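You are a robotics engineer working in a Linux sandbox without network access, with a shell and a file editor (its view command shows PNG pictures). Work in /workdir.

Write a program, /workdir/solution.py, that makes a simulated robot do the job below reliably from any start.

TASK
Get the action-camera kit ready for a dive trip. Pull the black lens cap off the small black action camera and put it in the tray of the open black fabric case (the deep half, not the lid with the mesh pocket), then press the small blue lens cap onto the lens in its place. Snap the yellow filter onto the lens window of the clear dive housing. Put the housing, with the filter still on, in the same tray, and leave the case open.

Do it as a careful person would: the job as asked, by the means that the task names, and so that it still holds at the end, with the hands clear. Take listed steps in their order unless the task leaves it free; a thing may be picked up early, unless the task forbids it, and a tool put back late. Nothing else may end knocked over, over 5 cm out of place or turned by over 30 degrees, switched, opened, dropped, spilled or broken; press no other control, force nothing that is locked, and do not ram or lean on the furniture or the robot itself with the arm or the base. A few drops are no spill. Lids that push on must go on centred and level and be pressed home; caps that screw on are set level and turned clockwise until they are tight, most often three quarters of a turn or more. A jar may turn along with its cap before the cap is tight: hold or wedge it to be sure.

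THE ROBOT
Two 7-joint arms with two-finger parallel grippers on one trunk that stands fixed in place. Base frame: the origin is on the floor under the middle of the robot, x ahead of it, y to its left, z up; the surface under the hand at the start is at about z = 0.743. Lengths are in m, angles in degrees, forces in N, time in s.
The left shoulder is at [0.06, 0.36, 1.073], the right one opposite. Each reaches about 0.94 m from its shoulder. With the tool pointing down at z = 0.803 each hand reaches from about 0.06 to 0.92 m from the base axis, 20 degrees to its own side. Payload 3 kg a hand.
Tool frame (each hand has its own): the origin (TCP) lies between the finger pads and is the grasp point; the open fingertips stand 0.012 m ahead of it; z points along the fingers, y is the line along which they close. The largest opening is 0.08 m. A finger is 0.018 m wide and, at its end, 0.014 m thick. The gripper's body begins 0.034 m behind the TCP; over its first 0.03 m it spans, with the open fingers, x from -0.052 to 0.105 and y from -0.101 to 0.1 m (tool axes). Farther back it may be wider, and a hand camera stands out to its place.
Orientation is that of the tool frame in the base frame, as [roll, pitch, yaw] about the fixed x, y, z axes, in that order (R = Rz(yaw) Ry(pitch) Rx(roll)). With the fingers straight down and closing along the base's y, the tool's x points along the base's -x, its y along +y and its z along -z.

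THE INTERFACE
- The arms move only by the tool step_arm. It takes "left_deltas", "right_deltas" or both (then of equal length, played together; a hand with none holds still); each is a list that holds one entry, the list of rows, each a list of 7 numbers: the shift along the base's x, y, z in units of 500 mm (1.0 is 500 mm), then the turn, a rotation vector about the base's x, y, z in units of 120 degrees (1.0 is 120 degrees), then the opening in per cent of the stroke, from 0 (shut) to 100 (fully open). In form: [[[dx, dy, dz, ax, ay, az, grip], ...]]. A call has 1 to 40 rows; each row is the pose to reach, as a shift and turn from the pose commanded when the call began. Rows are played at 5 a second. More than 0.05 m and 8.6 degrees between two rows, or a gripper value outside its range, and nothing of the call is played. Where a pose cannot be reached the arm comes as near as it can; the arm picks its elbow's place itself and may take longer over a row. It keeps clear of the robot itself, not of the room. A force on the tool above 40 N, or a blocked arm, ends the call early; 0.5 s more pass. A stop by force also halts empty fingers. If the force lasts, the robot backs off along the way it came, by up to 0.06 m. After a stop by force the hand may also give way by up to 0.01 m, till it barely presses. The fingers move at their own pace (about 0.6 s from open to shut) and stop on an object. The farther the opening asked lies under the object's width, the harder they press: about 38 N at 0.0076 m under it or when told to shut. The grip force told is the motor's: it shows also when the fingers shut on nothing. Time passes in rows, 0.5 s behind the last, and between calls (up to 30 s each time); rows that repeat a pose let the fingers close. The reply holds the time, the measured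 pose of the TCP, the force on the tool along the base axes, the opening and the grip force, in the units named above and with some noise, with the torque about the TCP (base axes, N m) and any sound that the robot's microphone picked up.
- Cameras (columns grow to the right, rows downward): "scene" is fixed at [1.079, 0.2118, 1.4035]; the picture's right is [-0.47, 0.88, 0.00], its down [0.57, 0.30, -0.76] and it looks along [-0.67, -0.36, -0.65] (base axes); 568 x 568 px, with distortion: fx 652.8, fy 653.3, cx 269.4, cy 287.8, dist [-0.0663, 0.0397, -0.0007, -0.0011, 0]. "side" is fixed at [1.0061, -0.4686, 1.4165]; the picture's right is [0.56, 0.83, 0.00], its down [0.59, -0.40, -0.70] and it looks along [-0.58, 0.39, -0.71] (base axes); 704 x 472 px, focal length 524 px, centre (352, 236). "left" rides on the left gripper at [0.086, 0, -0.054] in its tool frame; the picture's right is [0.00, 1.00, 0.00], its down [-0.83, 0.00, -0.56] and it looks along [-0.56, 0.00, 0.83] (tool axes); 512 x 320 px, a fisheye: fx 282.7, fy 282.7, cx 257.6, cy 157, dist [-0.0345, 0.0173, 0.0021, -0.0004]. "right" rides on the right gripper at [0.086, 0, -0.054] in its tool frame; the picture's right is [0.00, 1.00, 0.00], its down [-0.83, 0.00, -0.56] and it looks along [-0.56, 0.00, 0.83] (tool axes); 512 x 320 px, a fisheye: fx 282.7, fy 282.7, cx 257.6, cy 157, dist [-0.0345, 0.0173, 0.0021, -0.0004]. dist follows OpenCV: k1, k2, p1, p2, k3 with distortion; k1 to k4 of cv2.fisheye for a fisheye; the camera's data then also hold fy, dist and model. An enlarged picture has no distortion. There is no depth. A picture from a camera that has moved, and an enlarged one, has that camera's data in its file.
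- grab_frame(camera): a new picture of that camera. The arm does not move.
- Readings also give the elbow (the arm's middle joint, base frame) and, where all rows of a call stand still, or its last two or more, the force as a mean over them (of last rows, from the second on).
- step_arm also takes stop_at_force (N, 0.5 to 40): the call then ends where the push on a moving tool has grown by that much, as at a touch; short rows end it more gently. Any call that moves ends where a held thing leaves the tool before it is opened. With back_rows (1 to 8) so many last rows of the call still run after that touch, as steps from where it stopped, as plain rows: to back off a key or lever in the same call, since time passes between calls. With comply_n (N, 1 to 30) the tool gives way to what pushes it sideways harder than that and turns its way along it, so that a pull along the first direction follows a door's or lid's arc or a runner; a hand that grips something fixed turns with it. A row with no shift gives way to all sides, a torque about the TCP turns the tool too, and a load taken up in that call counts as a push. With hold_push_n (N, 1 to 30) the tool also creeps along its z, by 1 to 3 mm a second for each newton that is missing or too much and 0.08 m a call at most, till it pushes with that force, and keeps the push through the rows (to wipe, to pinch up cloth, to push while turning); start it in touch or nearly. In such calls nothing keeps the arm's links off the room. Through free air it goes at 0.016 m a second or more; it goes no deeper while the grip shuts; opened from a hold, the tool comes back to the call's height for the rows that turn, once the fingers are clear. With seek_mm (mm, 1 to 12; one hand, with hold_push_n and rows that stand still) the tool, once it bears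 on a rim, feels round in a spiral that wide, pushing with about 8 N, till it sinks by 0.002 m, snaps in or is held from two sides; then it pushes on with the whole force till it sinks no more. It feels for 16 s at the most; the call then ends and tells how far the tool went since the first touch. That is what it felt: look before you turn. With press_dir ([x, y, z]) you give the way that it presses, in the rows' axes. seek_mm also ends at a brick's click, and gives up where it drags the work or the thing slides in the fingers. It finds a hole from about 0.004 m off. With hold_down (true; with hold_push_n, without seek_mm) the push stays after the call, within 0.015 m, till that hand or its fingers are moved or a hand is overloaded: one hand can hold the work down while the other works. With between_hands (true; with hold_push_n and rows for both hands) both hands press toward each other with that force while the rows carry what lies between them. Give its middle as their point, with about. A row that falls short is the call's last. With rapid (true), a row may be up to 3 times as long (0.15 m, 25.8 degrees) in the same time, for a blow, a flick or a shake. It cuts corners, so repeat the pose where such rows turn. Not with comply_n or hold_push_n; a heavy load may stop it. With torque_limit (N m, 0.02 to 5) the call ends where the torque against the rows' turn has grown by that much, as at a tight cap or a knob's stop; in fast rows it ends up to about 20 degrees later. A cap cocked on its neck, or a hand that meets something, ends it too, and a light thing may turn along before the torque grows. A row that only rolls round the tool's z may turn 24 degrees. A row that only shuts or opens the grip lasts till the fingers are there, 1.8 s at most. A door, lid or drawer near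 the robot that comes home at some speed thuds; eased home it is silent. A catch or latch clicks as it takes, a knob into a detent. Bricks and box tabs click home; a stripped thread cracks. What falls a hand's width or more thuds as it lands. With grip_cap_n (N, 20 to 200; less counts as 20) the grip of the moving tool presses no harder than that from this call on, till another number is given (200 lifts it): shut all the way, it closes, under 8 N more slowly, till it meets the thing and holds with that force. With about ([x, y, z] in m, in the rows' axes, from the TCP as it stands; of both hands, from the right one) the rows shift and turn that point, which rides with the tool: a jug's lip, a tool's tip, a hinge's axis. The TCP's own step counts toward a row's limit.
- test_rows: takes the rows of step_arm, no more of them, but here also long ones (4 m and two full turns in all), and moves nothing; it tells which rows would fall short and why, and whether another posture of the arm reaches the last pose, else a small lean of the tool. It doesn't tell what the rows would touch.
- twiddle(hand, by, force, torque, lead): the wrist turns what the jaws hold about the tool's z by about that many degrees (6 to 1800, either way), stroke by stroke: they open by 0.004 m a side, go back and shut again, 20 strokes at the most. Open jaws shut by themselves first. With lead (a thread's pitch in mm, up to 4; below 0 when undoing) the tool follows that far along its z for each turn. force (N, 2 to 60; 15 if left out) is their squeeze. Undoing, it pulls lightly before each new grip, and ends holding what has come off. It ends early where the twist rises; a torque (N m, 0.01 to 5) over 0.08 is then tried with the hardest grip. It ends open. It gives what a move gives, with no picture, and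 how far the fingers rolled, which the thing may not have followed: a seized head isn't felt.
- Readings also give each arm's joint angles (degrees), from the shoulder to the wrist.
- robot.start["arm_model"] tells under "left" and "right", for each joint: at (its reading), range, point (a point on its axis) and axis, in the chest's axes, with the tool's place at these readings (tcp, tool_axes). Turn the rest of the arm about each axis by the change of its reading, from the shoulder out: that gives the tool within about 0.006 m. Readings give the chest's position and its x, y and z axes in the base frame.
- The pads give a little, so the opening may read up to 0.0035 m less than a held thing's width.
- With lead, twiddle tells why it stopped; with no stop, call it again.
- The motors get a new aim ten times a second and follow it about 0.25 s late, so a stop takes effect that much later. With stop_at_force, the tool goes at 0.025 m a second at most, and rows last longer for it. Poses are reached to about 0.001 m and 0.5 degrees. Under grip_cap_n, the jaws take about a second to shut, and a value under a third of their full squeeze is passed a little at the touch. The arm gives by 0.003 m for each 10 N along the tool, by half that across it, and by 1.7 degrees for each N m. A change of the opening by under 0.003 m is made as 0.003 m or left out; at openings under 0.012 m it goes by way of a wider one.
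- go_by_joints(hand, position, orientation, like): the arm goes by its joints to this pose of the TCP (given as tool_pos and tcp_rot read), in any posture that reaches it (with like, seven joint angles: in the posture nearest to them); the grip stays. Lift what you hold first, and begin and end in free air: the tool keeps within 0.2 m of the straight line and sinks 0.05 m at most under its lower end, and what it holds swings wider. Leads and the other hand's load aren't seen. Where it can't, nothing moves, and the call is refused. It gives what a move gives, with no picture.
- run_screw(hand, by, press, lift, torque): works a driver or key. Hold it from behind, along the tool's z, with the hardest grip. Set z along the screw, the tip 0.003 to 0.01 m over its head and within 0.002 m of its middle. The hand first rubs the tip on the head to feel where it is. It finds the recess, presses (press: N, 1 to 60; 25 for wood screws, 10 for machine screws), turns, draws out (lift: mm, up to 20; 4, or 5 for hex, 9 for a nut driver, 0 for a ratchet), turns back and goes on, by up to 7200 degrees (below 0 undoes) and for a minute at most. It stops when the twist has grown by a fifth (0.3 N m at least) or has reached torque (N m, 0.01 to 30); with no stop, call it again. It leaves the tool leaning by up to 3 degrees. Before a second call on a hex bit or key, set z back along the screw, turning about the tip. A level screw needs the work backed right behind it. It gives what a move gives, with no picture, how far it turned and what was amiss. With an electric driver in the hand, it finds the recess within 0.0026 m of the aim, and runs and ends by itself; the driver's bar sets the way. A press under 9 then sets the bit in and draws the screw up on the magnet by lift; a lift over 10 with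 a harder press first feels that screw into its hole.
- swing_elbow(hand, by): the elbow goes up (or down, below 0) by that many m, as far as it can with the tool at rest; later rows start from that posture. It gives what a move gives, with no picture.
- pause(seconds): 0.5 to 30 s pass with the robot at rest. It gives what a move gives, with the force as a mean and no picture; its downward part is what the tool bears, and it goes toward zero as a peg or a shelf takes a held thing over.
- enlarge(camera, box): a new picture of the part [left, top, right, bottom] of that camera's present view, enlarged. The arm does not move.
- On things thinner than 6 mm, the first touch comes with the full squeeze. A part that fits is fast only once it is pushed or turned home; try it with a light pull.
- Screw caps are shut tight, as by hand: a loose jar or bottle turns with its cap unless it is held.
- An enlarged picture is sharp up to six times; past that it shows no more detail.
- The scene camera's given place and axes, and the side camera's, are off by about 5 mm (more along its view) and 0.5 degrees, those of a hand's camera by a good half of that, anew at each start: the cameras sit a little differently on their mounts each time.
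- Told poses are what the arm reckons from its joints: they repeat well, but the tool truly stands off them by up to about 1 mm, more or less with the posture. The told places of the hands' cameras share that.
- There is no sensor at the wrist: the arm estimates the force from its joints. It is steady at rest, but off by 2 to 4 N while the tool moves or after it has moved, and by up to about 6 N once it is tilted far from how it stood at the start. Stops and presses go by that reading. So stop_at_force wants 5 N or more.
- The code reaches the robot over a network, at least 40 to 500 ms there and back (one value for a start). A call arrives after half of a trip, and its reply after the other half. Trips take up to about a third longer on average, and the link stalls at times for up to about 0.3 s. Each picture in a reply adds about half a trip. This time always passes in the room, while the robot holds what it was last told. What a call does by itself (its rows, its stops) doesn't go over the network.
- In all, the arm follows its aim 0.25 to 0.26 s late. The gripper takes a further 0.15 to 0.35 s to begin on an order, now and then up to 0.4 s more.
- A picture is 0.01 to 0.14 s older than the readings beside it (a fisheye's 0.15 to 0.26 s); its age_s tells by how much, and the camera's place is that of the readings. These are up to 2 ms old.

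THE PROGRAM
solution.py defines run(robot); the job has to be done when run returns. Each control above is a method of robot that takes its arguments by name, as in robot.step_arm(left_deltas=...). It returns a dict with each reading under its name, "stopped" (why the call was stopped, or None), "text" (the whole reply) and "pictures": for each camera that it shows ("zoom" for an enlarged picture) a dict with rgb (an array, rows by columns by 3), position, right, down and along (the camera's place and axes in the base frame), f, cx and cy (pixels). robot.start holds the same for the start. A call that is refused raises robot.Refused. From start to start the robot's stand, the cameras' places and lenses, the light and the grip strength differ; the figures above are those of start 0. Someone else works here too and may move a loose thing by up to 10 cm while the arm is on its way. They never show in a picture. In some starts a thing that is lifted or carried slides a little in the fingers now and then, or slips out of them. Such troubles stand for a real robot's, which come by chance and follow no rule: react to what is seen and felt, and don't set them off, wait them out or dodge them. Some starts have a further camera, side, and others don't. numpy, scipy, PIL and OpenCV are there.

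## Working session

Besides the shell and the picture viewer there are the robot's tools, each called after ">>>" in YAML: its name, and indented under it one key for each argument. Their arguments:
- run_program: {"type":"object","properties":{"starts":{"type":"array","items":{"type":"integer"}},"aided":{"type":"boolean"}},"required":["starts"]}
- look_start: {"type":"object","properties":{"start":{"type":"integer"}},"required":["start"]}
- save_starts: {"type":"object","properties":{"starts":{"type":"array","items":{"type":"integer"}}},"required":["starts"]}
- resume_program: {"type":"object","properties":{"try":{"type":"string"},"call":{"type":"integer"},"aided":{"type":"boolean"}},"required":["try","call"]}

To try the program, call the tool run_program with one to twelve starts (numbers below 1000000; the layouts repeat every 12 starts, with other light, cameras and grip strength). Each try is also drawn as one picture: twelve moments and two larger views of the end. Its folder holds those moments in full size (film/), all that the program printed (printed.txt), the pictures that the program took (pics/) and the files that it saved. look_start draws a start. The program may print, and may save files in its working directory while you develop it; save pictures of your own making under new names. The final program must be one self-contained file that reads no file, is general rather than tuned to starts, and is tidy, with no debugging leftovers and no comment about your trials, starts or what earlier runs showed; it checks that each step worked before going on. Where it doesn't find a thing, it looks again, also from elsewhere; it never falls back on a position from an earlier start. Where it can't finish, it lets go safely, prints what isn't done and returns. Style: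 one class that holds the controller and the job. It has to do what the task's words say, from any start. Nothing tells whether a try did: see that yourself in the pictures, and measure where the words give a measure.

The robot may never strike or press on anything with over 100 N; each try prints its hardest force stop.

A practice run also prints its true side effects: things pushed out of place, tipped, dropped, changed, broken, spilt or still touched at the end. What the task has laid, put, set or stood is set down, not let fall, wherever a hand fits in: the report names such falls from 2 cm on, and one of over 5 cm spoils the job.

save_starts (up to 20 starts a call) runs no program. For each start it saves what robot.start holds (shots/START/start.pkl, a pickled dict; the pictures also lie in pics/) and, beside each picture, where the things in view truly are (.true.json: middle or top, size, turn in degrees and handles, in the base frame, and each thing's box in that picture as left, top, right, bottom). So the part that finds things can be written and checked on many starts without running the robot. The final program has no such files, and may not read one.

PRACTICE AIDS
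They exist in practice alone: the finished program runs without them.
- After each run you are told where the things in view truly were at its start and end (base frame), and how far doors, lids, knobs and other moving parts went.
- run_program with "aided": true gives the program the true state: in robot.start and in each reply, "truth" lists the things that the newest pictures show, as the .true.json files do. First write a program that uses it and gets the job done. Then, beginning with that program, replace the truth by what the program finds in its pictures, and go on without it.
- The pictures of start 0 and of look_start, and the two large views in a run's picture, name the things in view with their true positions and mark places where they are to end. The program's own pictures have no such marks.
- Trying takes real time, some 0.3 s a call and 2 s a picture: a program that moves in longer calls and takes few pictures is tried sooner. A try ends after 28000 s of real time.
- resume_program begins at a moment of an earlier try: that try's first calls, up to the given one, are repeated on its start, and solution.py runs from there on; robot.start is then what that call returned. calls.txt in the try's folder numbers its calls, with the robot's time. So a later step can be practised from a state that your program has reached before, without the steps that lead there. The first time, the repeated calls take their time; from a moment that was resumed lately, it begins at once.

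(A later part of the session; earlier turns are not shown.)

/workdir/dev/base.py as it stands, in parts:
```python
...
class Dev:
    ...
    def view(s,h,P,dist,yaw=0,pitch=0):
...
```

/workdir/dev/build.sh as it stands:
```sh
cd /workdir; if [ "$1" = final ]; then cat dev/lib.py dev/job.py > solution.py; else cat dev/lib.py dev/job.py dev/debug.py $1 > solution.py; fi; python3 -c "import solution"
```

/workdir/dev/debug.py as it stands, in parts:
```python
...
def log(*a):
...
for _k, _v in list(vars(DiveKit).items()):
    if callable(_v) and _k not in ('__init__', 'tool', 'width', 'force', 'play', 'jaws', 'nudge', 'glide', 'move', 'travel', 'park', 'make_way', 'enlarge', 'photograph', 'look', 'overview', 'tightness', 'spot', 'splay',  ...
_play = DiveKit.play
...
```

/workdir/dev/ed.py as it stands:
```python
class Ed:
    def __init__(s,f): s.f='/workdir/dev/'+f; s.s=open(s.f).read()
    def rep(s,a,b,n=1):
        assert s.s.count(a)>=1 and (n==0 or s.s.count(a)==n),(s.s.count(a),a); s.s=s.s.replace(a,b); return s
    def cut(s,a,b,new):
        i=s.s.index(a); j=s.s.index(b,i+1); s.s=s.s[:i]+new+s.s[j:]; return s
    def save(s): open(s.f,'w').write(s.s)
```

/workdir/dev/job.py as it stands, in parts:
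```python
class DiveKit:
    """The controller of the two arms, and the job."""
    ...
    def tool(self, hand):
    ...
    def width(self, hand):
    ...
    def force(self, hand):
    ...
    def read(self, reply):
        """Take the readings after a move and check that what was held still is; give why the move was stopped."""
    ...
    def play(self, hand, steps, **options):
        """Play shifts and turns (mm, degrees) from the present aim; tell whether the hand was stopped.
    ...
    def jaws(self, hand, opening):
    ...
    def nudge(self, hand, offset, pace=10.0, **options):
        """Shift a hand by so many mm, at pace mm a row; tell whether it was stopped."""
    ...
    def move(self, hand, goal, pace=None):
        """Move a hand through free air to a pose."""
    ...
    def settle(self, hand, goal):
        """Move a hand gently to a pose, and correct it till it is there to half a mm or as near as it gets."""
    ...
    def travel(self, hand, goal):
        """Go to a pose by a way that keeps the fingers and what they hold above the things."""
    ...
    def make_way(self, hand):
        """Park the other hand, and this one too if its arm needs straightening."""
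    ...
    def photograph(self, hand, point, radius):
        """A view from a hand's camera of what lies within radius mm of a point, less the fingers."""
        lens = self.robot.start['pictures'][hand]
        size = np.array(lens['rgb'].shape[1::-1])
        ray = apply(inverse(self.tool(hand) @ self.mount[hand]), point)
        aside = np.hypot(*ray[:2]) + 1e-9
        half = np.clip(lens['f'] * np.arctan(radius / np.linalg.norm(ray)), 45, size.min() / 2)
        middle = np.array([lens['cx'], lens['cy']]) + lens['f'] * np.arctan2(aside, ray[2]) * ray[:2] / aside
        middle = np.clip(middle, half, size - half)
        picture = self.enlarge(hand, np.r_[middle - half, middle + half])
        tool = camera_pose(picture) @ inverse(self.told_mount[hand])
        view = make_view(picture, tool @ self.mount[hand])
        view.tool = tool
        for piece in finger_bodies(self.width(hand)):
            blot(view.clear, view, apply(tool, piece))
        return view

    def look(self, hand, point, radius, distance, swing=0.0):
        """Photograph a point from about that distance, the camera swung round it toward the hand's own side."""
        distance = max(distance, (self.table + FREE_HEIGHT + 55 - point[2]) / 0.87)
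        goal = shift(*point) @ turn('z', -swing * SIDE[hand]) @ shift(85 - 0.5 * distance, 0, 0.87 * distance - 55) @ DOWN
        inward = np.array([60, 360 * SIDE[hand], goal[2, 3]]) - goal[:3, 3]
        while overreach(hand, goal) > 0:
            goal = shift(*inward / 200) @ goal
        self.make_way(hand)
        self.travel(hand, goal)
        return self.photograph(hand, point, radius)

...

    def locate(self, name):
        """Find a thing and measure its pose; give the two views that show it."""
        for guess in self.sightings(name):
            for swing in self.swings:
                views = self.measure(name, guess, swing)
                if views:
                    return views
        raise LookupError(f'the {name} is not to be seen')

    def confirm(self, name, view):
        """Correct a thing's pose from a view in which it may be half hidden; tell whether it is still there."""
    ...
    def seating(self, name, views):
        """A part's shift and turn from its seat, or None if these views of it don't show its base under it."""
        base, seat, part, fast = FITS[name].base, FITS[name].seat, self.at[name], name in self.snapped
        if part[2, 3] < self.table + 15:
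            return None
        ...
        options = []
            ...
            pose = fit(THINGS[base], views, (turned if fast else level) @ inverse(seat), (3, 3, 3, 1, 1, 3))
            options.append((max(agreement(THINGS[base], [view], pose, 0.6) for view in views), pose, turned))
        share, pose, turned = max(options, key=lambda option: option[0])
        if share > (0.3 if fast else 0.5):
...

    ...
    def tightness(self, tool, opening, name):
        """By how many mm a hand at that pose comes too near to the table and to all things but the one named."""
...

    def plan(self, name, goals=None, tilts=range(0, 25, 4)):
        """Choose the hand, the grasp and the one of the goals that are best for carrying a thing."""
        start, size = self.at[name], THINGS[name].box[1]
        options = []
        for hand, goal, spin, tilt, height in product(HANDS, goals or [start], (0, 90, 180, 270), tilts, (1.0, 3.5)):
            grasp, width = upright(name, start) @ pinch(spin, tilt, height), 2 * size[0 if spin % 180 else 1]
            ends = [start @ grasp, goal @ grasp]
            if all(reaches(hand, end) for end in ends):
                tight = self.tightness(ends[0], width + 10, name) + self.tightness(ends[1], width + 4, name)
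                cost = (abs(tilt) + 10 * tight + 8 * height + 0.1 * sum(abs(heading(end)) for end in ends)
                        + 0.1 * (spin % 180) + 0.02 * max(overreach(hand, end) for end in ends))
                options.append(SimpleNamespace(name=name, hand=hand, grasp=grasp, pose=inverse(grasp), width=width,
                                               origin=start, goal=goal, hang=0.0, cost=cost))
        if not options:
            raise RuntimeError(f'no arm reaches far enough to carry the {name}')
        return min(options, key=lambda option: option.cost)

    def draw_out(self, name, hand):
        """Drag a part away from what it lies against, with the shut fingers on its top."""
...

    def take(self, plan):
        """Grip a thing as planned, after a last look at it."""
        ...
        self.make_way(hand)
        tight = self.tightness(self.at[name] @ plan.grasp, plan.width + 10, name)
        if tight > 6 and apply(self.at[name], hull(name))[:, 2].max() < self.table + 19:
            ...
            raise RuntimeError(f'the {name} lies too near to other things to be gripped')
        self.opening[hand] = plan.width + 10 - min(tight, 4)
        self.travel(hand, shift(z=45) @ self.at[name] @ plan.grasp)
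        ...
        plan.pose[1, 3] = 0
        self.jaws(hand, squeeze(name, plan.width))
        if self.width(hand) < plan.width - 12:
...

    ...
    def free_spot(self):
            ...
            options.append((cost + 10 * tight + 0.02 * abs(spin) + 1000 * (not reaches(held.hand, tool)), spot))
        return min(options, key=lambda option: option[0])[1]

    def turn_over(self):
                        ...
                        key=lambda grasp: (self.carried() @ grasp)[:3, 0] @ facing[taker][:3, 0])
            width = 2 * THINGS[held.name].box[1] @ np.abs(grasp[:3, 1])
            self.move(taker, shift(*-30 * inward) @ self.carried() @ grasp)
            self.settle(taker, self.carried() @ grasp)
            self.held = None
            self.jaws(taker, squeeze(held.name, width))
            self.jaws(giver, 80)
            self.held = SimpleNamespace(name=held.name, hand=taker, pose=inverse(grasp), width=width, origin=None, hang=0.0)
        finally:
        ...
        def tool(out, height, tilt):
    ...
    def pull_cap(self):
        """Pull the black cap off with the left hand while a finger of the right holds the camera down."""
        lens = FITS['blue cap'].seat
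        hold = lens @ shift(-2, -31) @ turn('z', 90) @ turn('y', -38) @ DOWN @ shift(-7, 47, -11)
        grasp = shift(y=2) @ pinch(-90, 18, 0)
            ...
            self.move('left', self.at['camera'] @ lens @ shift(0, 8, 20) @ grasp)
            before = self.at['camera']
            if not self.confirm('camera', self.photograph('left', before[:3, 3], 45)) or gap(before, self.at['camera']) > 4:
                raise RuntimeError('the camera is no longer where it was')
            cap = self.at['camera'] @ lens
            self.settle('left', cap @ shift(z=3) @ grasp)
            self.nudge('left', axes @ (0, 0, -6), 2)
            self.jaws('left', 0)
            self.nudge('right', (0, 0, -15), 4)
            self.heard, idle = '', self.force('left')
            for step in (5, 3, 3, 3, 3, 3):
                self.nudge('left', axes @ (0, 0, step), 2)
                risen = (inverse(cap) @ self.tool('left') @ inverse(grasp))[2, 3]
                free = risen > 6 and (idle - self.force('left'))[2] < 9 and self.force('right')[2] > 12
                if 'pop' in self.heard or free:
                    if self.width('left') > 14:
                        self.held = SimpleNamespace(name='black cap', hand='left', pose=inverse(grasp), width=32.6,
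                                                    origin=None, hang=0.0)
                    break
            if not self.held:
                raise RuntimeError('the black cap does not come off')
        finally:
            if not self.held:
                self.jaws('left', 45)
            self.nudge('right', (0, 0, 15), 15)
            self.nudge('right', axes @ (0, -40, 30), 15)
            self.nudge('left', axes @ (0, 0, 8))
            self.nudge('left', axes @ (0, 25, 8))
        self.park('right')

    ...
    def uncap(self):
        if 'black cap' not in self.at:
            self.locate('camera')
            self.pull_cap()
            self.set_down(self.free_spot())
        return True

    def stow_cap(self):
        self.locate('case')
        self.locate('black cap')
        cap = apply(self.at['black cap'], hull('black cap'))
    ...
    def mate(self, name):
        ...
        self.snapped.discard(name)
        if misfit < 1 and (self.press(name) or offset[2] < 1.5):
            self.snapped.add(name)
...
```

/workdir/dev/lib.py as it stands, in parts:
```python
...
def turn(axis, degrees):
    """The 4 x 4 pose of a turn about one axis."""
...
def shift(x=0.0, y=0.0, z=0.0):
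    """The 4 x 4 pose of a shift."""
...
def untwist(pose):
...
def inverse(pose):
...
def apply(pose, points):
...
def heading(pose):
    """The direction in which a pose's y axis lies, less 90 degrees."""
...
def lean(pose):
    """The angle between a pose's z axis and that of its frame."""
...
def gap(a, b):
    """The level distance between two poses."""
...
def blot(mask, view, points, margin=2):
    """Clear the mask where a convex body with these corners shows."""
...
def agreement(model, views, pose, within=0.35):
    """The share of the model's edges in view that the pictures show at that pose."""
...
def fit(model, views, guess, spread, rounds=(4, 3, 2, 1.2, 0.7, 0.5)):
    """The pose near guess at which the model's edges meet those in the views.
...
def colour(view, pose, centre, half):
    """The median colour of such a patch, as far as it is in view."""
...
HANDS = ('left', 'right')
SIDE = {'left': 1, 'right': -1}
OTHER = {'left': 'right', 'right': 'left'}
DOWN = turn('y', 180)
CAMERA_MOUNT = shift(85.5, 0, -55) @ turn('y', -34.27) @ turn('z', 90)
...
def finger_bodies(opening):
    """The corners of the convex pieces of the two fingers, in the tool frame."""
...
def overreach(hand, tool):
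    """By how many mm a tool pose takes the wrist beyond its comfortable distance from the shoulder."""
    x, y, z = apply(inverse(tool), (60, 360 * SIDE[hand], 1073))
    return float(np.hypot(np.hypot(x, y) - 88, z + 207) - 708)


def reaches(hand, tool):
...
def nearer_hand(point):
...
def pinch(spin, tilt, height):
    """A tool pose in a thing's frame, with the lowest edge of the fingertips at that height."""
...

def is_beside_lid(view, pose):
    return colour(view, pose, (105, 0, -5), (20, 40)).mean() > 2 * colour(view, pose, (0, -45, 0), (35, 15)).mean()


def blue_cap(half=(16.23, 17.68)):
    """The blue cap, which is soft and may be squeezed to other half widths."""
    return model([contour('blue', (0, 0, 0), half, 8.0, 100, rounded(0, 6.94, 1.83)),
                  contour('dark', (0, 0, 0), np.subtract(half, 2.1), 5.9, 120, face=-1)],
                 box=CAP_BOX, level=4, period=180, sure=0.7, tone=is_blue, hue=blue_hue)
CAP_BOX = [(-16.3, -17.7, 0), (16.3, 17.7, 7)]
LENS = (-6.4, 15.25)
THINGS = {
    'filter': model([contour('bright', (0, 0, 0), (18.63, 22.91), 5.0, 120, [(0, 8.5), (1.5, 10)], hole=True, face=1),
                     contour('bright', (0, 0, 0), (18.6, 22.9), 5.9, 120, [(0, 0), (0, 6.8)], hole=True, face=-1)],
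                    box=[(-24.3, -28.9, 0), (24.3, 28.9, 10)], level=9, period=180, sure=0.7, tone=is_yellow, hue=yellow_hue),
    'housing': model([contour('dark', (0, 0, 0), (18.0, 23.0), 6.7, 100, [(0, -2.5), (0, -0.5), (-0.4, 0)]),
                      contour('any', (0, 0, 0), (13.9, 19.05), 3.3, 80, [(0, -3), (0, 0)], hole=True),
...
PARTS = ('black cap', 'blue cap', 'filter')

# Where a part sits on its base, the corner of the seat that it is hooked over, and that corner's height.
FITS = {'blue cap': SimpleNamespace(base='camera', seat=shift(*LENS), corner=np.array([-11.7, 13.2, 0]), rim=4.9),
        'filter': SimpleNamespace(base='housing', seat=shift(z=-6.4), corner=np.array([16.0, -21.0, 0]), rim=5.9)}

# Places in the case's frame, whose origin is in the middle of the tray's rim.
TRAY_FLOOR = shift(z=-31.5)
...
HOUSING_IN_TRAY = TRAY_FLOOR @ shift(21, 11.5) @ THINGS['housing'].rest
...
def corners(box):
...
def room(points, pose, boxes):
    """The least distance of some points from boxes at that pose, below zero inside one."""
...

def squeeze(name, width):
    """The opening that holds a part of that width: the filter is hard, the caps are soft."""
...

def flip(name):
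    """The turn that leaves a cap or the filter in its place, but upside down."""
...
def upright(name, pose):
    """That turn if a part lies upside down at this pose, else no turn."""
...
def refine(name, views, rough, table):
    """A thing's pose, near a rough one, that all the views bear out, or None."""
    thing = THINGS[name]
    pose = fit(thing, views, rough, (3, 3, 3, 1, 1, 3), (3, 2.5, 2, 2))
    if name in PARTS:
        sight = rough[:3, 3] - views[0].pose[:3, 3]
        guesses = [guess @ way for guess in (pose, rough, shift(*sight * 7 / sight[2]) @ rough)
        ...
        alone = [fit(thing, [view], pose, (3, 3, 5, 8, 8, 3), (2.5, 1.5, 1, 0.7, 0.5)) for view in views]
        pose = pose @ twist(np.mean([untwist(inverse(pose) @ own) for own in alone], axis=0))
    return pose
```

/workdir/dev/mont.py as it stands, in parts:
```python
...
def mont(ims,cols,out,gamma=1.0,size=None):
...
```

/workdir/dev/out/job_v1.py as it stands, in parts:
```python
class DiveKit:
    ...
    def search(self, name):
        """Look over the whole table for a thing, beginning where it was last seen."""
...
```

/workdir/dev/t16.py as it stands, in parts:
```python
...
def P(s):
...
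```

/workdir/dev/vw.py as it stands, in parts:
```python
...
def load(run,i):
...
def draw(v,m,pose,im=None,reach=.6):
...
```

View /workdir/dev/out/a.png

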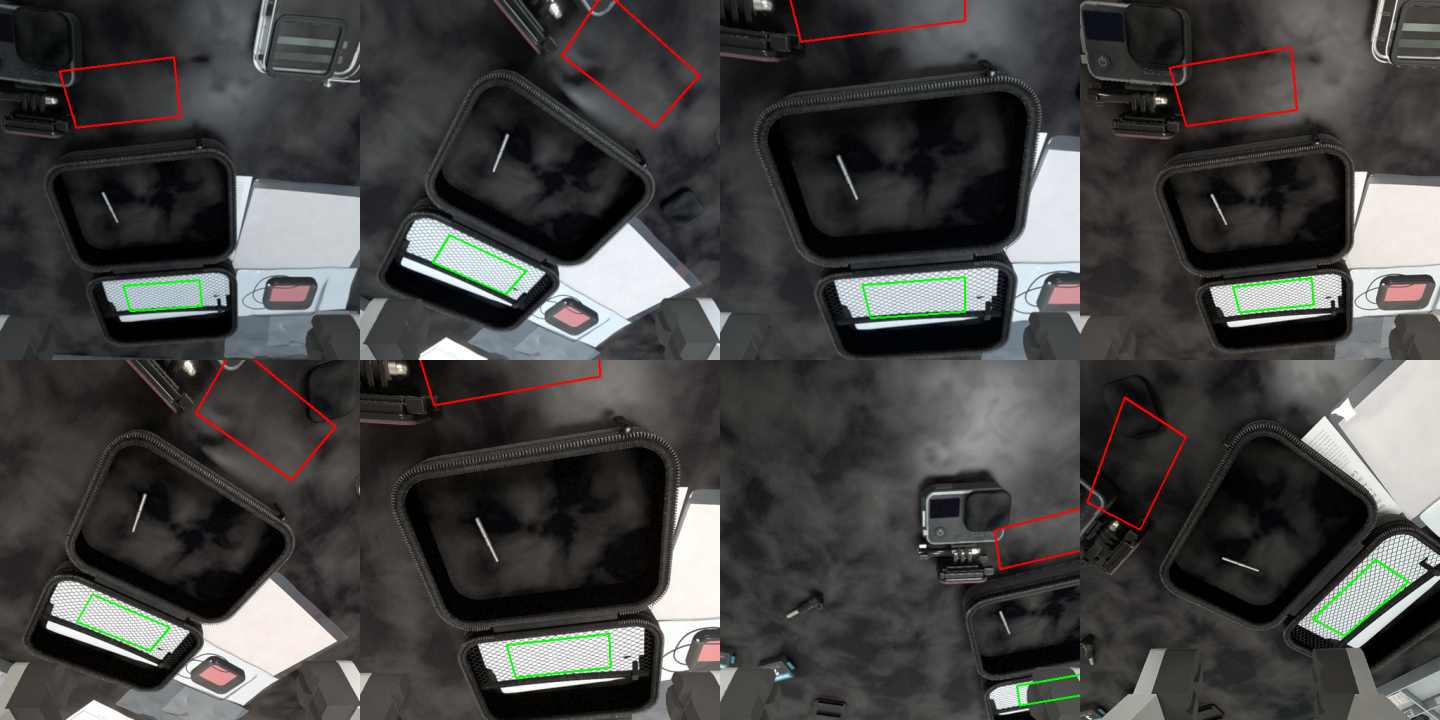

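```bash
cd /workdir/dev && python3 - <<'E'
from ed import Ed
Ed('lib.py').cut('def is_beside_lid','def blue_cap','''def is_beside_lid(view, pose):
    """Tell whether the lid's pocket, with its light contents, lies on the tray's x side."""
    pocket, floor, beyond = (colour(view, pose, centre, half).mean() for centre, half in
                             (((105, 0, -5), (20, 40)), ((0, -45, 0), (35, 15)), ((-105, 0, -5), (20, 40))))
    return pocket > np.nanmax([2 * floor, 2 * np.median(view.grey), beyond])


''').save()
Ed('job.py').rep('''        for piece in finger_bodies(self.width(hand)):
            blot(view.clear, view, apply(tool, piece))
''','''        for side, pose in ((hand, tool), (OTHER[hand], self.tool(OTHER[hand]))):
            for piece in finger_bodies(self.width(side)):
                blot(view.clear, view, apply(pose, piece))
''').rep('''            options.append((max(agreement(THINGS[base], [view], pose, 0.6) for view in views), pose, turned))
''','''            options.append((agreement(THINGS[base], views, pose, 0.6), pose, turned))
''').rep('''    def locate(self, name):''','''    def is_hidden(self, name, pose, swing):
        """Tell whether other things would hide some of a thing at that pose from a camera that is swung so far."""
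        toward = apply(turn('z', -(swing + 20) * SIDE[nearer_hand(pose[:, 3])]), (-0.5, 0, 0.87))
        points = np.vstack([apply(pose, corners(THINGS[name].box)) + way * toward for way in range(10, 50, 4)])
        return any(room(points, place, THINGS[other].solids) < 0 for other, place in self.at.items() if other != name)

    def locate(self, name):''').rep('''            for swing in self.swings:
''','''            for swing in sorted(self.swings, key=lambda swing: self.is_hidden(name, guess, swing)):
''').save()
Ed('debug.py').rep("'feels',","'feels', 'is_hidden',").save()
E
python3 out/q3.py | grep old; cat > out/q5.py <<'E'
import sys; sys.path.insert(0,'/workdir/dev')
from t16 import *
ims=[];T=THINGS['camera']
for run,i in (('030_start25',8),('030_start25',11),('030_start21',8)):
    v=load(run,i); g=v.d['at']['camera']
    hold=FITS['blue cap'].seat @ shift(-2, -31) @ turn('z', 90) @ turn('y', -38) @ DOWN @ shift(-7, 47, -11)
    for pc in finger_bodies(80): blot(v.clear,v,apply(g@shift(z=4)@hold,pc))
    ps=[fit(T,[v],g@shift(x,y),(3,3,.7,.2,.2,3)) for x,y in ((0,0),(4,4),(-4,4),(-4,-4),(4,-4))]
    print([(untwist(inverse(g)@p)[:2].round(1).tolist(),round(agreement(T,[v],p),2)) for p in ps])
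    ims.append(draw(v,T,max(ps,key=lambda p:agreement(T,[v],p))))
T=THINGS['housing']; v=load('030_start24',52); ims.append(draw(v,T,P('(605.55 -34.98 790.29 | h-1.68 t-0.67,-0.22)')))
mont(ims,4,'/workdir/dev/out/a.png',1,390)
E
python3 out/q5.py; grep -A8 "fit filter \[51, 52" ../runs/030_start24/log.txt | sed -E 's/ +/ /g' | cut -c1-130 | head -5
```

```text
44 nan [5 5 9 9] old [37.  0.]
76 nan [0 0 0 0] old [76.  0.]
[([0.5, 0.8], 0.54), ([3.5, 1.4], 0.38), ([-5.2, 1.0], 0.29), ([-5.1, -1.6], 0.36), ([3.6, -2.5], 0.27)]
[([0.4, 0.1], 0.67), ([0.5, 3.3], 0.68), ([-4.2, 3.1], 0.35), ([-4.9, -1.6], 0.16), ([0.5, -0.7], 0.68)]
[([0.9, -0.9], 0.64), ([0.9, 2.4], 0.66), ([-3.9, 1.9], 0.36), ([-4.5, -1.7], 0.12), ([0.9, -1.3], 0.66)]
 fit filter [51, 52] (604.29 -33.69 782.75 | h-1.97 t0.02,-0.27) d [ 0.54 -0.18 0.81 -0.33 -0.21 0.07] agree [0.98, 0.85]
 best filter [51, 52] (604.39 -33.88 783.02 | h-1.93 t0.56,-0.84) lean 1 sup 1.00
 support 1.00
 fit filter [51] (603.73 -33.48 781.93 | h-2.05 t-0.32,0.10) d [-0.69 0.4 -1.07 0.94 0.88 -0.12] agree [1.0]
 fit filter [52] (604.34 -32.87 781.69 | h-1.94 t-0.13,0.19) d [-0.1 1.03 -1.31 1.03 0.69 -0.01] agree [1.0]
```

View /workdir/dev/out/a.png

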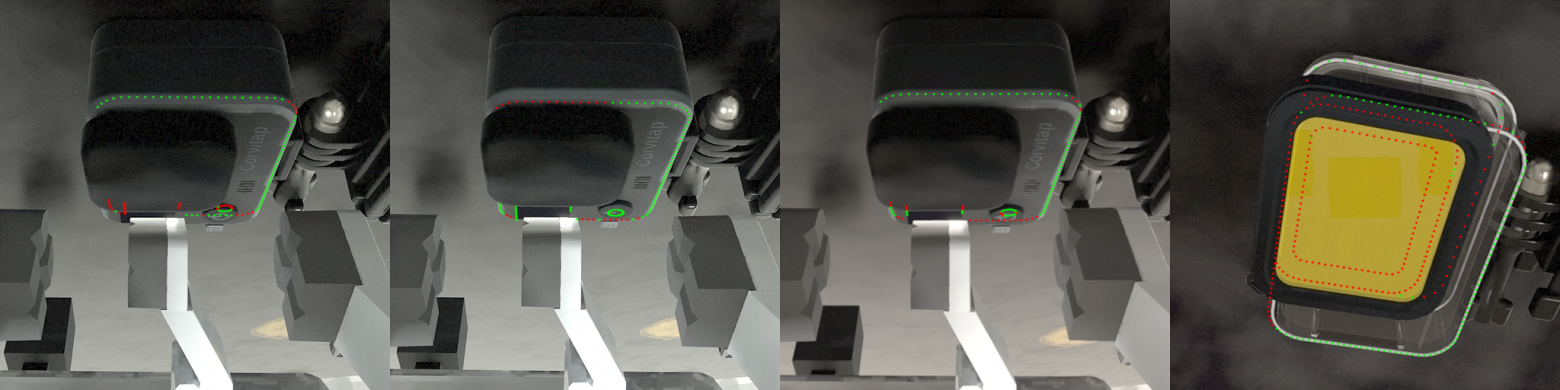

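```bash
cd /workdir/dev && cat > t17.py <<'E'
# replays seating() offline
import sys; sys.path.insert(0,'/workdir/dev')
from t16 import *
import lib; exec(open('/workdir/dev/job.py').read(),vars(lib))
def scases(name,pat):
    out=[]
    for d in sorted(glob.glob('/workdir/runs/'+pat)):
        snap=False;ids=None;cur=None
        for l in open(d+'/log.txt'):
            s=l.strip()
            if s.startswith('> press'): cur=s[8:]
            if 'heard' in s and 'snap' in s and cur==name: snap=True
            m=re.match(r'(?:fit|best) '+name+r' \[(\d+), (\d+)\] \(',s)
            if m: ids=(int(m[1]),int(m[2]),P(s))
            if s.startswith('> seating'): now=name in s
            if s.startswith('< seating') and now: out.append((d.split('/')[-1],*ids,snap,[float(x) for x in s[9:].strip(' []').split()]))
    return out
def f(c):
    run,a,b,p,snap,old=c; views=[load(run,a),load(run,b)]; tb=views[0].d['table']
    s=SimpleNamespace(at={name:refine(name,views,p,tb)},snapped={name} if snap else set(),table=tb)
    try: o=lib.DiveKit.seating(s,name,views)
    except RuntimeError: o=None
    if o is None: print('none',run,a)
    return [snap,*(o if o is not None else [np.nan]*6),*old]
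for name in ('filter','blue cap'):
    with Pool(2) as pool: r=np.array(pool.map(f,scases(name,sys.argv[1])))
    for sn in (0,1):
        x=r[(r[:,0]==sn)&(np.abs(r[:,4:7]).max(1)<5)]
        print(name,sn,len(x),'of',(r[:,0]==sn).sum(),'new',x[:,1:4].mean(0),x[:,1:4].std(0),x[:,3].min().round(1),x[:,3].max().round(1),'old',x[:,7:10].mean(0),x[:,7:10].std(0))
E
python3 - <<'E'
from ed import Ed
Ed('lib.py').rep('''for own in alone], axis=0))
''','''for own in alone], axis=0))
        for view, own in zip(views, alone):
            view.pose = shift(*(pose - own)[:3, 3]) @ view.pose
''').rep('''    """A thing's pose, near a rough one, that all the views bear out, or None."""
''','''    """A thing's pose, near a rough one, that all the views bear out, or None.

    A coloured thing shows so sharply that the views themselves are brought into line on it.
    """
''').save()
E
OMP_NUM_THREADS=1 python3 t17.py '0[23][0-8]_*' 2>&1 | tail
```

```text
Traceback (most recent call last):
  File "/workdir/dev/t17.py", line 26, in <module>
    with Pool(2) as pool: r=np.array(pool.map(f,scases(name,sys.argv[1])))
                                                ~~~~~~^^^^^^^^^^^^^^^^^^
  File "/workdir/dev/t17.py", line 9, in scases
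    for l in open(d+'/log.txt'):
             ~~~~^^^^^^^^^^^^^^
FileNotFoundError: [Errno 2] No such file or directory: '/workdir/runs/027_start14/log.txt'
```

```bash
cd /workdir/dev && touch ../runs/027_start14/log.txt; OMP_NUM_THREADS=1 python3 t17.py '0[23][0-8]_*' 2>&1 | tail
```

```text
filter 0 16 of 17 new [-0.13 -0.05  1.66] [0.23 0.28 0.19] 1.3 2.1 old [-0.15 -0.1   1.5 ] [0.29 0.26 0.43]
filter 1 50 of 50 new [-0.09  0.04  0.41] [0.14 0.2  0.21] -0.5 0.9 old [-0.1   0.05  0.34] [0.32 0.32 0.53]
blue cap 0 18 of 19 new [-0.44 -0.06  2.25] [0.19 0.14 0.13] 1.9 2.5 old [-0.45 -0.1   2.08] [0.32 0.22 0.55]
blue cap 1 18 of 18 new [-0.52  0.1   0.95] [0.08 0.04 0.24] 0.2 1.4 old [-0.52  0.03  0.73] [0.23 0.17 0.56]
```

```bash
cd /workdir/dev && cat > out/q6.py <<'E'
import sys,json; sys.path.insert(0,'/workdir/dev')
from t16 import *
seen={}
for d in sorted(glob.glob('/workdir/runs/0*')):
    try: t=open(d+'/log.txt').read()
    except: continue
    a=re.search(r"'camera': '(.*?)'",t); b=re.search(r"'case': '(.*?)'",t)
    if a and b: seen[int(d.split('start')[-1])%12]=(P(a[1]),P(b[1]))
for k,(c,t) in sorted(seen.items()):
    if abs(heading(t))>90: t=t@turn('z',180)
    g=t@HOUSING_IN_TRAY@FITS['filter'].seat
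    print(k,c[:2,3].round(),round(heading(c)),[round(overreach('left',c@FITS['blue cap'].seat@shift(y=2)@pinch(-90,x,0))) for x in (18,30)],t[:2,3].round(),[round(min(overreach(h,g@pinch(0,x,1)) for h in HANDS)) for x in (0,24)])
E
python3 out/q6.py
```

```text
0 [ 613. -220.] -5 [-51, -69] [ 744. -140.] [-54, -121]
1 [ 618. -196.] -6 [-63, -79] [ 750. -117.] [-41, -107]
2 [ 659. -130.] 2 [-78, -94] [778. -32.] [17, -51]
3 [ 616. -253.] -7 [-22, -39] [ 749. -180.] [-57, -124]
4 [ 640. -106.] 2 [-107, -123] [761.  -9.] [6, -55]
5 [675. -93.] 2 [-85, -100] [794.   2.] [31, -23]
6 [ 618. -259.] -8 [-17, -34] [ 751. -186.] [-57, -123]
7 [ 621. -159.] 0 [-86, -102] [744. -69.] [-26, -92]
8 [667. -78.] 3 [-97, -112] [784.  20.] [16, -36]
9 [ 612. -245.] -7 [-31, -48] [ 746. -172.] [-57, -124]
10 [ 636. -112.] 4 [-108, -126] [754. -12.] [1, -63]
11 [697. -86.] 3 [-70, -85] [813.  13.] [45, -8]
```

```bash
cd /workdir/dev && python3 - <<'E'
from ed import Ed
Ed('lib.py').cut('# Where a part sits on its base','# Places in the case','''# Where a part sits on its base, the corner of the seat that it is hooked over, that corner's height,
# and the height over the seat under which the part is home.
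FITS = {'blue cap': SimpleNamespace(base='camera', seat=ON_LENS, corner=np.array([-11.7, 13.2, 0]), rim=4.9, home=1.6),
        'filter': SimpleNamespace(base='housing', seat=shift(z=-6.4), corner=np.array([16, -21, 0]), rim=5.9, home=1.1)}

# Tool poses in the camera's frame: one that pinches the black cap, one with a fingertip beside the lens.
PULL = ON_LENS @ shift(y=2) @ pinch(-90, 18, 0)
HOLD = ON_LENS @ shift(-2, -31) @ turn('z', 90) @ turn('y', -38) @ DOWN @ shift(-7, 47, -11)

''').rep('''LENS = (-6.4, 15.25)
''','''LENS = (-6.4, 15.25)
ON_LENS = shift(*LENS)
''').save()
Ed('job.py').rep("offset[2] < 1.5","offset[2] < FITS[name].home").rep("tilts=range(0, 25, 4)","tilts=range(0, 37, 4)").cut('''    def draw_out(''','''    def take(''','''    def drag(self, name, hand, top, offset):
        """Slide a thing by so many mm, with the shut fingers pressed on its top at that pose."""
        tool = min((top @ pinch(spin, tilt, 1) for spin in range(0, 360, 15) for tilt in (0, 15)),
                   key=lambda tool: (1000 * (not reaches(hand, tool)) + 100 * self.tightness(tool, 0, name)
                                     - 10 * lean(tool) + abs(heading(tool))))
        self.make_way(hand)
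        self.opening[hand] = 0
        self.travel(hand, shift(z=45) @ tool)
        self.settle(hand, tool)
        self.play(hand, np.linspace(-0.4, 1, 32).clip(0)[:, None] * np.r_[offset, 0, 0, 0], hold_push_n=7)
        self.nudge(hand, (0, 0, 45))
        self.at[name] = shift(*offset) @ self.at[name]

    def draw_out(self, name, hand):
        """Drag a part away from what it lies against."""
        top = self.at[name] @ upright(name, self.at[name]) @ shift(z=THINGS[name].box[1, 2])
        others = [(pose, THINGS[other].solids) for other, pose in self.at.items() if other != name]

        def clearance(offset):
            return sum(min(room([top[:3, 3] + share * offset], *other) for other in others) for share in (0.3, 1))

        self.drag(name, hand, top, max((30 * turn('z', way)[:3, 0] for way in range(0, 360, 15)), key=clearance))

''').cut('''        lens = FITS['blue cap'].seat
''','''            if not self.held:
                raise RuntimeError('the black cap does not come off')''','''        before = self.at['camera']
        axes = before[:3, :3]
        self.make_way('right')
        self.opening = {'left': 45, 'right': 80}
        self.travel('right', before @ shift(z=25) @ HOLD)
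        try:
            self.settle('right', before @ shift(z=4) @ HOLD)
            self.travel('left', before @ shift(0, 60, 50) @ PULL)
            self.move('left', before @ shift(0, 8, 20) @ PULL)
            seen = self.confirm('camera', self.photograph('left', before[:3, 3], 45))
            if not seen or gap(before, self.at['camera']) > 4:
                raise RuntimeError('the camera is no longer where it was')
            self.settle('left', self.at['camera'] @ shift(z=3) @ PULL)
            self.nudge('left', axes @ (0, 0, -6), 2)
            self.jaws('left', 0)
            if self.width('left') < 25:
                raise RuntimeError('the fingers missed the black cap')
            self.nudge('right', (0, 0, -15), 4)
            self.heard, idle = '', self.force('left')
            for step in (5, 3, 3, 3, 3, 3):
                self.nudge('left', axes @ (0, 0, step), 2)
                risen = (inverse(self.at['camera']) @ self.tool('left') @ inverse(PULL))[2, 3]
                free = risen > 6 and (idle - self.force('left'))[2] < 9 and self.force('right')[2] > 12
                if 'pop' in self.heard or free:
                    if self.width('left') > 14:
                        self.held = hold('black cap', 'left', inverse(ON_LENS) @ PULL)
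                    break
''').rep('''            self.locate('camera')
            self.pull_cap()
''','''            self.locate('camera')
            camera = self.at['camera']
            inward = into_reach('left', camera @ PULL, 12) - camera @ PULL
            if np.linalg.norm(inward) > 15:
                self.drag('camera', 'right', camera @ ON_LENS @ shift(z=7), inward[:3, 3])
                return False
            self.pull_cap()
''').rep('''        inward = np.array([60, 360 * SIDE[hand], goal[2, 3]]) - goal[:3, 3]
        while overreach(hand, goal) > 0:
            goal = shift(*inward / 200) @ goal
        self.make_way(hand)
        self.travel(hand, goal)
''','''        self.make_way(hand)
        self.travel(hand, into_reach(hand, goal))
''').rep('''            grasp, width = upright(name, start) @ pinch(spin, tilt, height), 2 * size[0 if spin % 180 else 1]
            ends = [start @ grasp, goal @ grasp]
            if all(reaches(hand, end) for end in ends):
                tight = self.tightness(ends[0], width + 10, name) + self.tightness(ends[1], width + 4, name)
                cost = (abs(tilt) + 10 * tight + 8 * height + 0.1 * sum(abs(heading(end)) for end in ends)
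                        + 0.1 * (spin % 180) + 0.02 * max(overreach(hand, end) for end in ends))
                options.append(SimpleNamespace(name=name, hand=hand, grasp=grasp, pose=inverse(grasp), width=width,
                                               origin=start, goal=goal, hang=0.0, cost=cost))
''','''            plan = hold(name, hand, upright(name, start) @ pinch(spin, tilt, height), start, goal)
            ends = [start @ plan.grasp, goal @ plan.grasp]
            if all(reaches(hand, end) for end in ends):
                tight = self.tightness(ends[0], plan.width + 10, name) + self.tightness(ends[1], plan.width + 4, name)
                cost = (abs(tilt) + 10 * tight + 8 * height + 0.1 * sum(abs(heading(end)) for end in ends)
                        + 0.1 * (spin % 180) + 0.02 * max(overreach(hand, end) for end in ends))
                options.append((cost, plan))
''').rep("return min(options, key=lambda option: option.cost)","return min(options, key=lambda option: option[0])[1]").rep('''        start, size = self.at[name], THINGS[name].box[1]
        options = []
''','''        start, options = self.at[name], []
''').rep('''            width = 2 * THINGS[held.name].box[1] @ np.abs(grasp[:3, 1])
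''','''            passed = hold(held.name, taker, grasp)
''').rep("squeeze(held.name, width))","squeeze(passed))").rep("SimpleNamespace(name=held.name, hand=taker, pose=inverse(grasp), width=width, origin=None, hang=0.0)","passed").rep("squeeze(name, plan.width)","squeeze(plan)").rep('''        self.make_way(hand)
        tight = self.tightness(self.at[name] @ plan.grasp''','''        tight = self.tightness(self.at[name] @ plan.grasp''').rep('''        self.opening[hand] = plan.width + 10 - min''','''        self.make_way(hand)
        self.opening[hand] = plan.width + 10 - min''').save()
Ed('lib.py').rep('''    x, y, z = apply(inverse(tool), (60, 360 * SIDE[hand], 1073))
    return float(np.hypot(np.hypot(x, y) - 88, z + 207) - 708)
''','''    x, y, z = apply(inverse(tool), SHOULDER[hand])
    return float(np.hypot(np.hypot(x, y) - 88, z + 207) - 708)


def into_reach(hand, tool, margin=0.0):
    """A tool pose, drawn level toward the shoulder till it is in reach by that many mm."""
    inward = (SHOULDER[hand] - tool[:3, 3]) * [1, 1, 0]
    while overreach(hand, tool) > -margin:
        tool = shift(*inward / 200) @ tool
    return tool
''').rep('''DOWN = turn''','''SHOULDER = {hand: np.array([60, 360 * SIDE[hand], 1073]) for hand in HANDS}
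DOWN = turn''').cut('def squeeze(','def flip(','''def hold(name, hand, grasp, origin=None, goal=None):
    """How a hand holds a part.

    grasp is the tool's pose on the part and pose the part's in the tool, origin and goal
    tell from where and to where it is carried, and hang how far its load hangs under it.
    """
    return SimpleNamespace(name=name, hand=hand, grasp=grasp, pose=inverse(grasp), origin=origin, goal=goal,
                           width=float(2 * THINGS[name].box[1] @ np.abs(grasp[:3, 1])), hang=0.0)


def squeeze(held):
    """The opening that holds a part: the filter is hard, the caps are soft."""
    return 0 if held.name == 'filter' else held.width - 5.5


''').save()
E
cat > moved.py <<'E'
# dev only: spoils the belief of where a thing is, as if it had been moved after it was measured
_mrng = [None]; _moved = {}
_locate = DiveKit.locate
def locate(self, name):
    r = _locate(self, name)
    if _mrng[0] is None: _mrng[0] = np.random.default_rng(int(abs(self.robot.start['left_tool_pos'][0]) * 1e4))
    g = _mrng[0]
    if _moved.get(name, 0) < 1 + (name in ('camera', 'case')) and g.random() < .7 and (name not in PARTS or self.at[name][2, 3] < self.table + 3):
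        for _ in range(300):
            d = turn('z', g.uniform(0, 360))[:3, 0] * g.uniform(15, 100); p = shift(*d) @ self.at[name]
            lo, hi = THINGS[name].box; pts = apply(p, [(x, y, lo[2] + 3) for x in np.linspace(lo[0], hi[0], 14) for y in np.linspace(lo[1], hi[1], 14)])
            if all(room(pts, q, [THINGS[o].box]) > 20 for o, q in self.at.items() if o != name) and 470 < p[0, 3] < 830:
                self.at[name] = p; _moved[name] = _moved.get(name, 0) + 1; log('NOTE moved', name, d[:2].round()); break
    return r
DiveKit.locate = locate
_pull = DiveKit.uncap
def uncap(self):
    if not _moved.get('far') and self.at['camera'][1, 3] < -240:
        _moved['far'] = 1; _locate(self, 'camera'); log('NOTE push camera away')
        self.drag('camera', 'right', self.at['camera'] @ ON_LENS @ shift(z=7), np.array([10, -70., 0])); self.at['camera'] = shift(-10, 70) @ self.at['camera']
    return _pull(self)
DiveKit.uncap = uncap
E
cd .. && sh dev/build.sh dev/moved.py && echo ok
```

```text
ok
```

>>> run_program:
  starts: [18,19,26]
  aided: true

```text
start 18: the program ran to its end; ended at 666 s after 399 calls; force stops 0; side effects: none; picture: runs/031_start18/film.png
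truly, at the start (base frame, m): action camera middle [0.619, -0.26, 0.748], turned -98.0 degrees; clear dive housing middle [0.603, -0.059, 0.754], turned -95.0 degrees; black storage case tray top [0.753, -0.186, 0.736], turned -84.0 degrees; black lens cap middle [0.612, -0.243, 0.762], turned -98.0 degrees; camera record button middle [0.593, -0.274, 0.744], slid to -0.0 (shut 0.0, open 0.001); camera power button middle [0.625, -0.282, 0.759], slid to -0.0 (shut 0.0, open 0.001); camera battery door middle [0.614, -0.294, 0.745], turned to 0.2 degrees (shut 0.0, open 90.0); blue lens cap middle [0.513, -0.152, 0.735], turned -95.0 degrees; tilting camera mount middle [0.651, -0.264, 0.748], turned -98.0 degrees; mount thumb screw middle [0.651, -0.287, 0.748], turned to 0.0 degrees (shut 0.0, open 180.0); mount buckle middle [0.666, -0.268, 0.749], turned to 0.0 degrees (shut 0.0, open 50.0); fitted adhesive base middle [0.672, -0.267, 0.749], turned -101.0 degrees; blue storage case zip middle [0.778, 0.205, 0.758], slid to 0.104 (shut 0.104, open 0.0); blue storage case lid middle [0.85, 0.246, 0.791], turned to -0.0 degrees (shut 0.0, open 180.0); housing buckle middle [0.562, -0.066, 0.747], turned to 0.0 degrees (shut 0.0, open -50.0); yellow dive filter middle [0.613, 0.081, 0.736], turned -95.0 degrees
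truly, at the end (base frame, m): action camera middle [0.602, -0.289, 0.748], turned -90.0 degrees; clear dive housing middle [0.755, -0.161, 0.759], turned -84.0 degrees; black storage case tray top [0.754, -0.186, 0.736], turned -85.0 degrees; thumb screw middle [0.699, -0.433, 0.738], turned -65.0 degrees; camera battery door middle [0.601, -0.323, 0.745], turned to 0.2 degrees (shut 0.0, open 90.0); camera power button middle [0.611, -0.31, 0.759], slid to -0.0 (shut 0.0, open 0.001); camera record button middle [0.578, -0.305, 0.744], slid to -0.0 (shut 0.0, open 0.001); parcel scale tare button middle [0.748, 0.466, 0.75], slid to -0.0 (shut 0.0, open 0.002); mount thumb screw middle [0.637, -0.312, 0.748], turned to 0.0 degrees (shut 0.0, open 180.0); blue lens cap middle [0.593, -0.273, 0.762], turned 89.0 degrees; tilting camera mount middle [0.634, -0.289, 0.748], turned -90.0 degrees; camera battery middle [0.752, -0.561, 0.737], turned -120.0 degrees; mount buckle middle [0.649, -0.29, 0.749], turned to 0.1 degrees (shut 0.0, open 50.0); fitted adhesive base middle [0.656, -0.289, 0.749], turned -93.0 degrees; camera battery middle [0.786, -0.499, 0.737], turned -81.0 degrees; magenta dive filter middle [0.741, -0.682, 0.736], turned -87.0 degrees
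truly, parts that move: camera record button slides from 0 (shut) to 1 (open) mm: -0 at the start, -0 to -0 on the way, -0 at the end; camera power button slides from 0 (shut) to 1 (open) mm: -0 at the start, -0 to -0 on the way, -0 at the end; camera battery door turns from 0 (shut) to 90 (open) degrees: 0.2 at the start, 0.2 to 0.2 on the way, 0.2 at the end; mount thumb screw turns from 0 (shut) to 180 (open) degrees: 0 at the start, 0 to 0 on the way, 0 at the end; mount buckle turns from 0 (shut) to 50 (open) degrees: 0 at the start, 0 to 0.1 on the way, 0.1 at the end; blue storage case zip slides from 104 (shut) to 0 (open) mm: 104 at the start, 104 to 104 on the way, 104 at the end; blue storage case lid turns from 0 (shut) to 180 (open) degrees: -0 at the start, -0 to -0 on the way, -0 at the end; housing buckle turns from 0 (shut) to -50 (open) degrees: 0 at the start, 0 to 0 on the way, -0 at the end

start 19: the program ran to its end; ended at 714 s after 441 calls; force stops 1, the hardest at 40 N; side effects: camera was pushed out of place; picture: runs/031_start19/film.png
truly, at the start (base frame, m): action camera middle [0.623, -0.159, 0.755], turned -91.0 degrees; clear dive housing middle [0.583, 0.038, 0.76], turned -88.0 degrees; black storage case tray top [0.747, -0.069, 0.743], turned -77.0 degrees; yellow dive filter middle [0.575, 0.179, 0.743], turned -88.0 degrees; housing latch middle [0.589, 0.081, 0.751], turned to -0.0 degrees (shut 0.0, open 80.0); housing record button middle [0.622, 0.057, 0.754], slid to -0.0 (shut 0.0, open 0.003); housing thumb screw middle [0.552, 0.051, 0.754], turned to 0.0 degrees (shut 0.0, open 180.0); blue storage case zip middle [0.724, 0.321, 0.764], slid to 0.104 (shut 0.104, open 0.0); housing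 back door middle [0.591, 0.039, 0.74], turned to -0.0 degrees (shut 0.0, open 150.0); housing buckle middle [0.543, 0.026, 0.754], turned to 0.0 degrees (shut 0.0, open -50.0); black lens cap middle [0.614, -0.144, 0.769], turned -91.0 degrees; camera power button middle [0.632, -0.18, 0.766], slid to -0.0 (shut 0.0, open 0.001); clear cloth sleeve middle [0.777, 0.1, 0.739]; grey lens cloth middle [0.776, 0.095, 0.739], its own corners [[0.724, 0.162, 0.738], [0.723, 0.028, 0.742], [0.829, 0.028, 0.74], [0.83, 0.162, 0.738]], 100% lying open; camera record button middle [0.599, -0.176, 0.75], slid to -0.0 (shut 0.0, open 0.001); black storage case zip middle [0.674, -0.033, 0.764], slid to 0.0 (shut 0.104, open 0.0)
truly, at the end (base frame, m): action camera middle [0.635, -0.226, 0.755], turned -85.0 degrees; clear dive housing middle [0.748, -0.043, 0.766], turned -78.0 degrees; black storage case tray top [0.748, -0.067, 0.743], turned -78.0 degrees; parcel scale tare button middle [0.663, 0.577, 0.757], slid to -0.0 (shut 0.0, open 0.002); blue storage case zip middle [0.724, 0.321, 0.764], slid to 0.104 (shut 0.104, open 0.0); blue storage case lid middle [0.791, 0.372, 0.797], turned to -0.0 degrees (shut 0.0, open 180.0); parcel scale middle [0.746, 0.636, 0.747], turned -88.0 degrees; camera battery door middle [0.638, -0.26, 0.752], turned to 0.2 degrees (shut 0.0, open 90.0); thumb screw middle [0.723, -0.322, 0.745], turned -58.0 degrees; camera battery middle [0.792, -0.442, 0.743], turned -113.0 degrees; camera power button middle [0.647, -0.246, 0.765], slid to -0.0 (shut 0.0, open 0.001); camera record button middle [0.613, -0.245, 0.75], slid to -0.0 (shut 0.0, open 0.001); magenta dive filter middle [0.796, -0.563, 0.743], turned -80.0 degrees; blue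 storage case middle [0.791, 0.372, 0.756], turned -92.0 degrees; mount thumb screw middle [0.672, -0.245, 0.754], turned to 0.0 degrees (shut 0.0, open 180.0); blue lens cap middle [0.625, -0.211, 0.769], turned -85.0 degrees
truly, parts that move: housing latch turns from 0 (shut) to 80 (open) degrees: -0 at the start, -0 to -0 on the way, -0 at the end; housing record button slides from 0 (shut) to 3 (open) mm: -0 at the start, -0 to -0 on the way, -0 at the end; housing thumb screw turns from 0 (shut) to 180 (open) degrees: 0 at the start, 0 to 0 on the way, 0 at the end; blue storage case zip slides from 104 (shut) to 0 (open) mm: 104 at the start, 104 to 104 on the way, 104 at the end; housing back door turns from 0 (shut) to 150 (open) degrees: -0 at the start, -0 to 0.1 on the way, -0 at the end; housing buckle turns from 0 (shut) to -50 (open) degrees: 0 at the start, 0 to 0 on the way, 0 at the end; camera power button slides from 0 (shut) to 1 (open) mm: -0 at the start, -0 to -0 on the way, -0 at the end; camera record button slides from 0 (shut) to 1 (open) mm: -0 at the start, -0 to -0 on the way, -0 at the end

start 26: the program ran to its end; ended at 753 s after 395 calls; force stops 0; side effects: none; picture: runs/031_start26/film.png
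truly, at the start (base frame, m): action camera middle [0.66, -0.129, 0.759], turned -88.0 degrees; clear dive housing middle [0.612, 0.067, 0.765], turned -85.0 degrees; black storage case tray top [0.781, -0.034, 0.747], turned -75.0 degrees; black lens cap middle [0.651, -0.113, 0.773], turned -88.0 degrees; camera record button middle [0.637, -0.146, 0.754], slid to -0.0 (shut 0.0, open 0.001); blue lens cap middle [0.539, -0.04, 0.746], turned -85.0 degrees; camera power button middle [0.671, -0.149, 0.77], slid to -0.0 (shut 0.0, open 0.001); camera battery door middle [0.661, -0.163, 0.756], turned to 0.2 degrees (shut 0.0, open 90.0); tilting camera mount middle [0.693, -0.127, 0.758], turned -88.0 degrees; mount thumb screw middle [0.696, -0.15, 0.759], turned to 0.0 degrees (shut 0.0, open 180.0); blue storage case zip middle [0.741, 0.356, 0.768], slid to 0.104 (shut 0.104, open 0.0); yellow dive filter middle [0.598, 0.207, 0.747], turned -85.0 degrees; mount buckle middle [0.708, -0.128, 0.759], turned to 0.0 degrees (shut 0.0, open 50.0); fitted adhesive base middle [0.714, -0.126, 0.76], turned -91.0 degrees; housing buckle middle [0.572, 0.053, 0.758], turned to 0.0 degrees (shut 0.0, open -50.0); blue storage case lid middle [0.805, 0.409, 0.801], turned to -0.0 degrees (shut 0.0, open 180.0)
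truly, at the end (base frame, m): action camera middle [0.663, -0.131, 0.759], turned -87.0 degrees; clear dive housing middle [0.78, -0.009, 0.77], turned -74.0 degrees; black storage case tray top [0.782, -0.036, 0.747], turned -74.0 degrees; parcel scale tare button middle [0.668, 0.609, 0.761], slid to -0.0 (shut 0.0, open 0.002); blue storage case lid middle [0.805, 0.409, 0.801], turned to -0.0 degrees (shut 0.0, open 180.0); parcel scale middle [0.749, 0.671, 0.751], turned -85.0 degrees; blue storage case middle [0.804, 0.409, 0.76], turned -89.0 degrees; magenta dive filter middle [0.852, -0.524, 0.747], turned -77.0 degrees; thumb screw middle [0.768, -0.286, 0.749], turned -55.0 degrees; camera battery middle [0.842, -0.404, 0.747], turned -110.0 degrees; camera battery door middle [0.664, -0.166, 0.756], turned to 0.2 degrees (shut 0.0, open 90.0); camera record button middle [0.64, -0.15, 0.754], slid to -0.0 (shut 0.0, open 0.001); camera power button middle [0.673, -0.152, 0.77], slid to -0.0 (shut 0.0, open 0.001); camera battery middle [0.865, -0.336, 0.747], turned -71.0 degrees; mount thumb screw middle [0.699, -0.152, 0.759], turned to 0.0 degrees (shut 0.0, open 180.0); blue lens cap middle [0.653, -0.116, 0.773], turned -87.0 degrees
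truly, parts that move: camera record button slides from 0 (shut) to 1 (open) mm: -0 at the start, -0 to -0 on the way, -0 at the end; camera power button slides from 0 (shut) to 1 (open) mm: -0 at the start, -0 to -0 on the way, -0 at the end; camera battery door turns from 0 (shut) to 90 (open) degrees: 0.2 at the start, 0.2 to 0.2 on the way, 0.2 at the end; mount thumb screw turns from 0 (shut) to 180 (open) degrees: 0 at the start, 0 to 0 on the way, 0 at the end; blue storage case zip slides from 104 (shut) to 0 (open) mm: 104 at the start, 104 to 104 on the way, 104 at the end; mount buckle turns from 0 (shut) to 50 (open) degrees: 0 at the start, 0 to 0.1 on the way, 0.1 at the end; housing buckle turns from 0 (shut) to -50 (open) degrees: 0 at the start, 0 to 0 on the way, 0 at the end; blue storage case lid turns from 0 (shut) to 180 (open) degrees: -0 at the start, -0 to -0 on the way, -0 at the end
```

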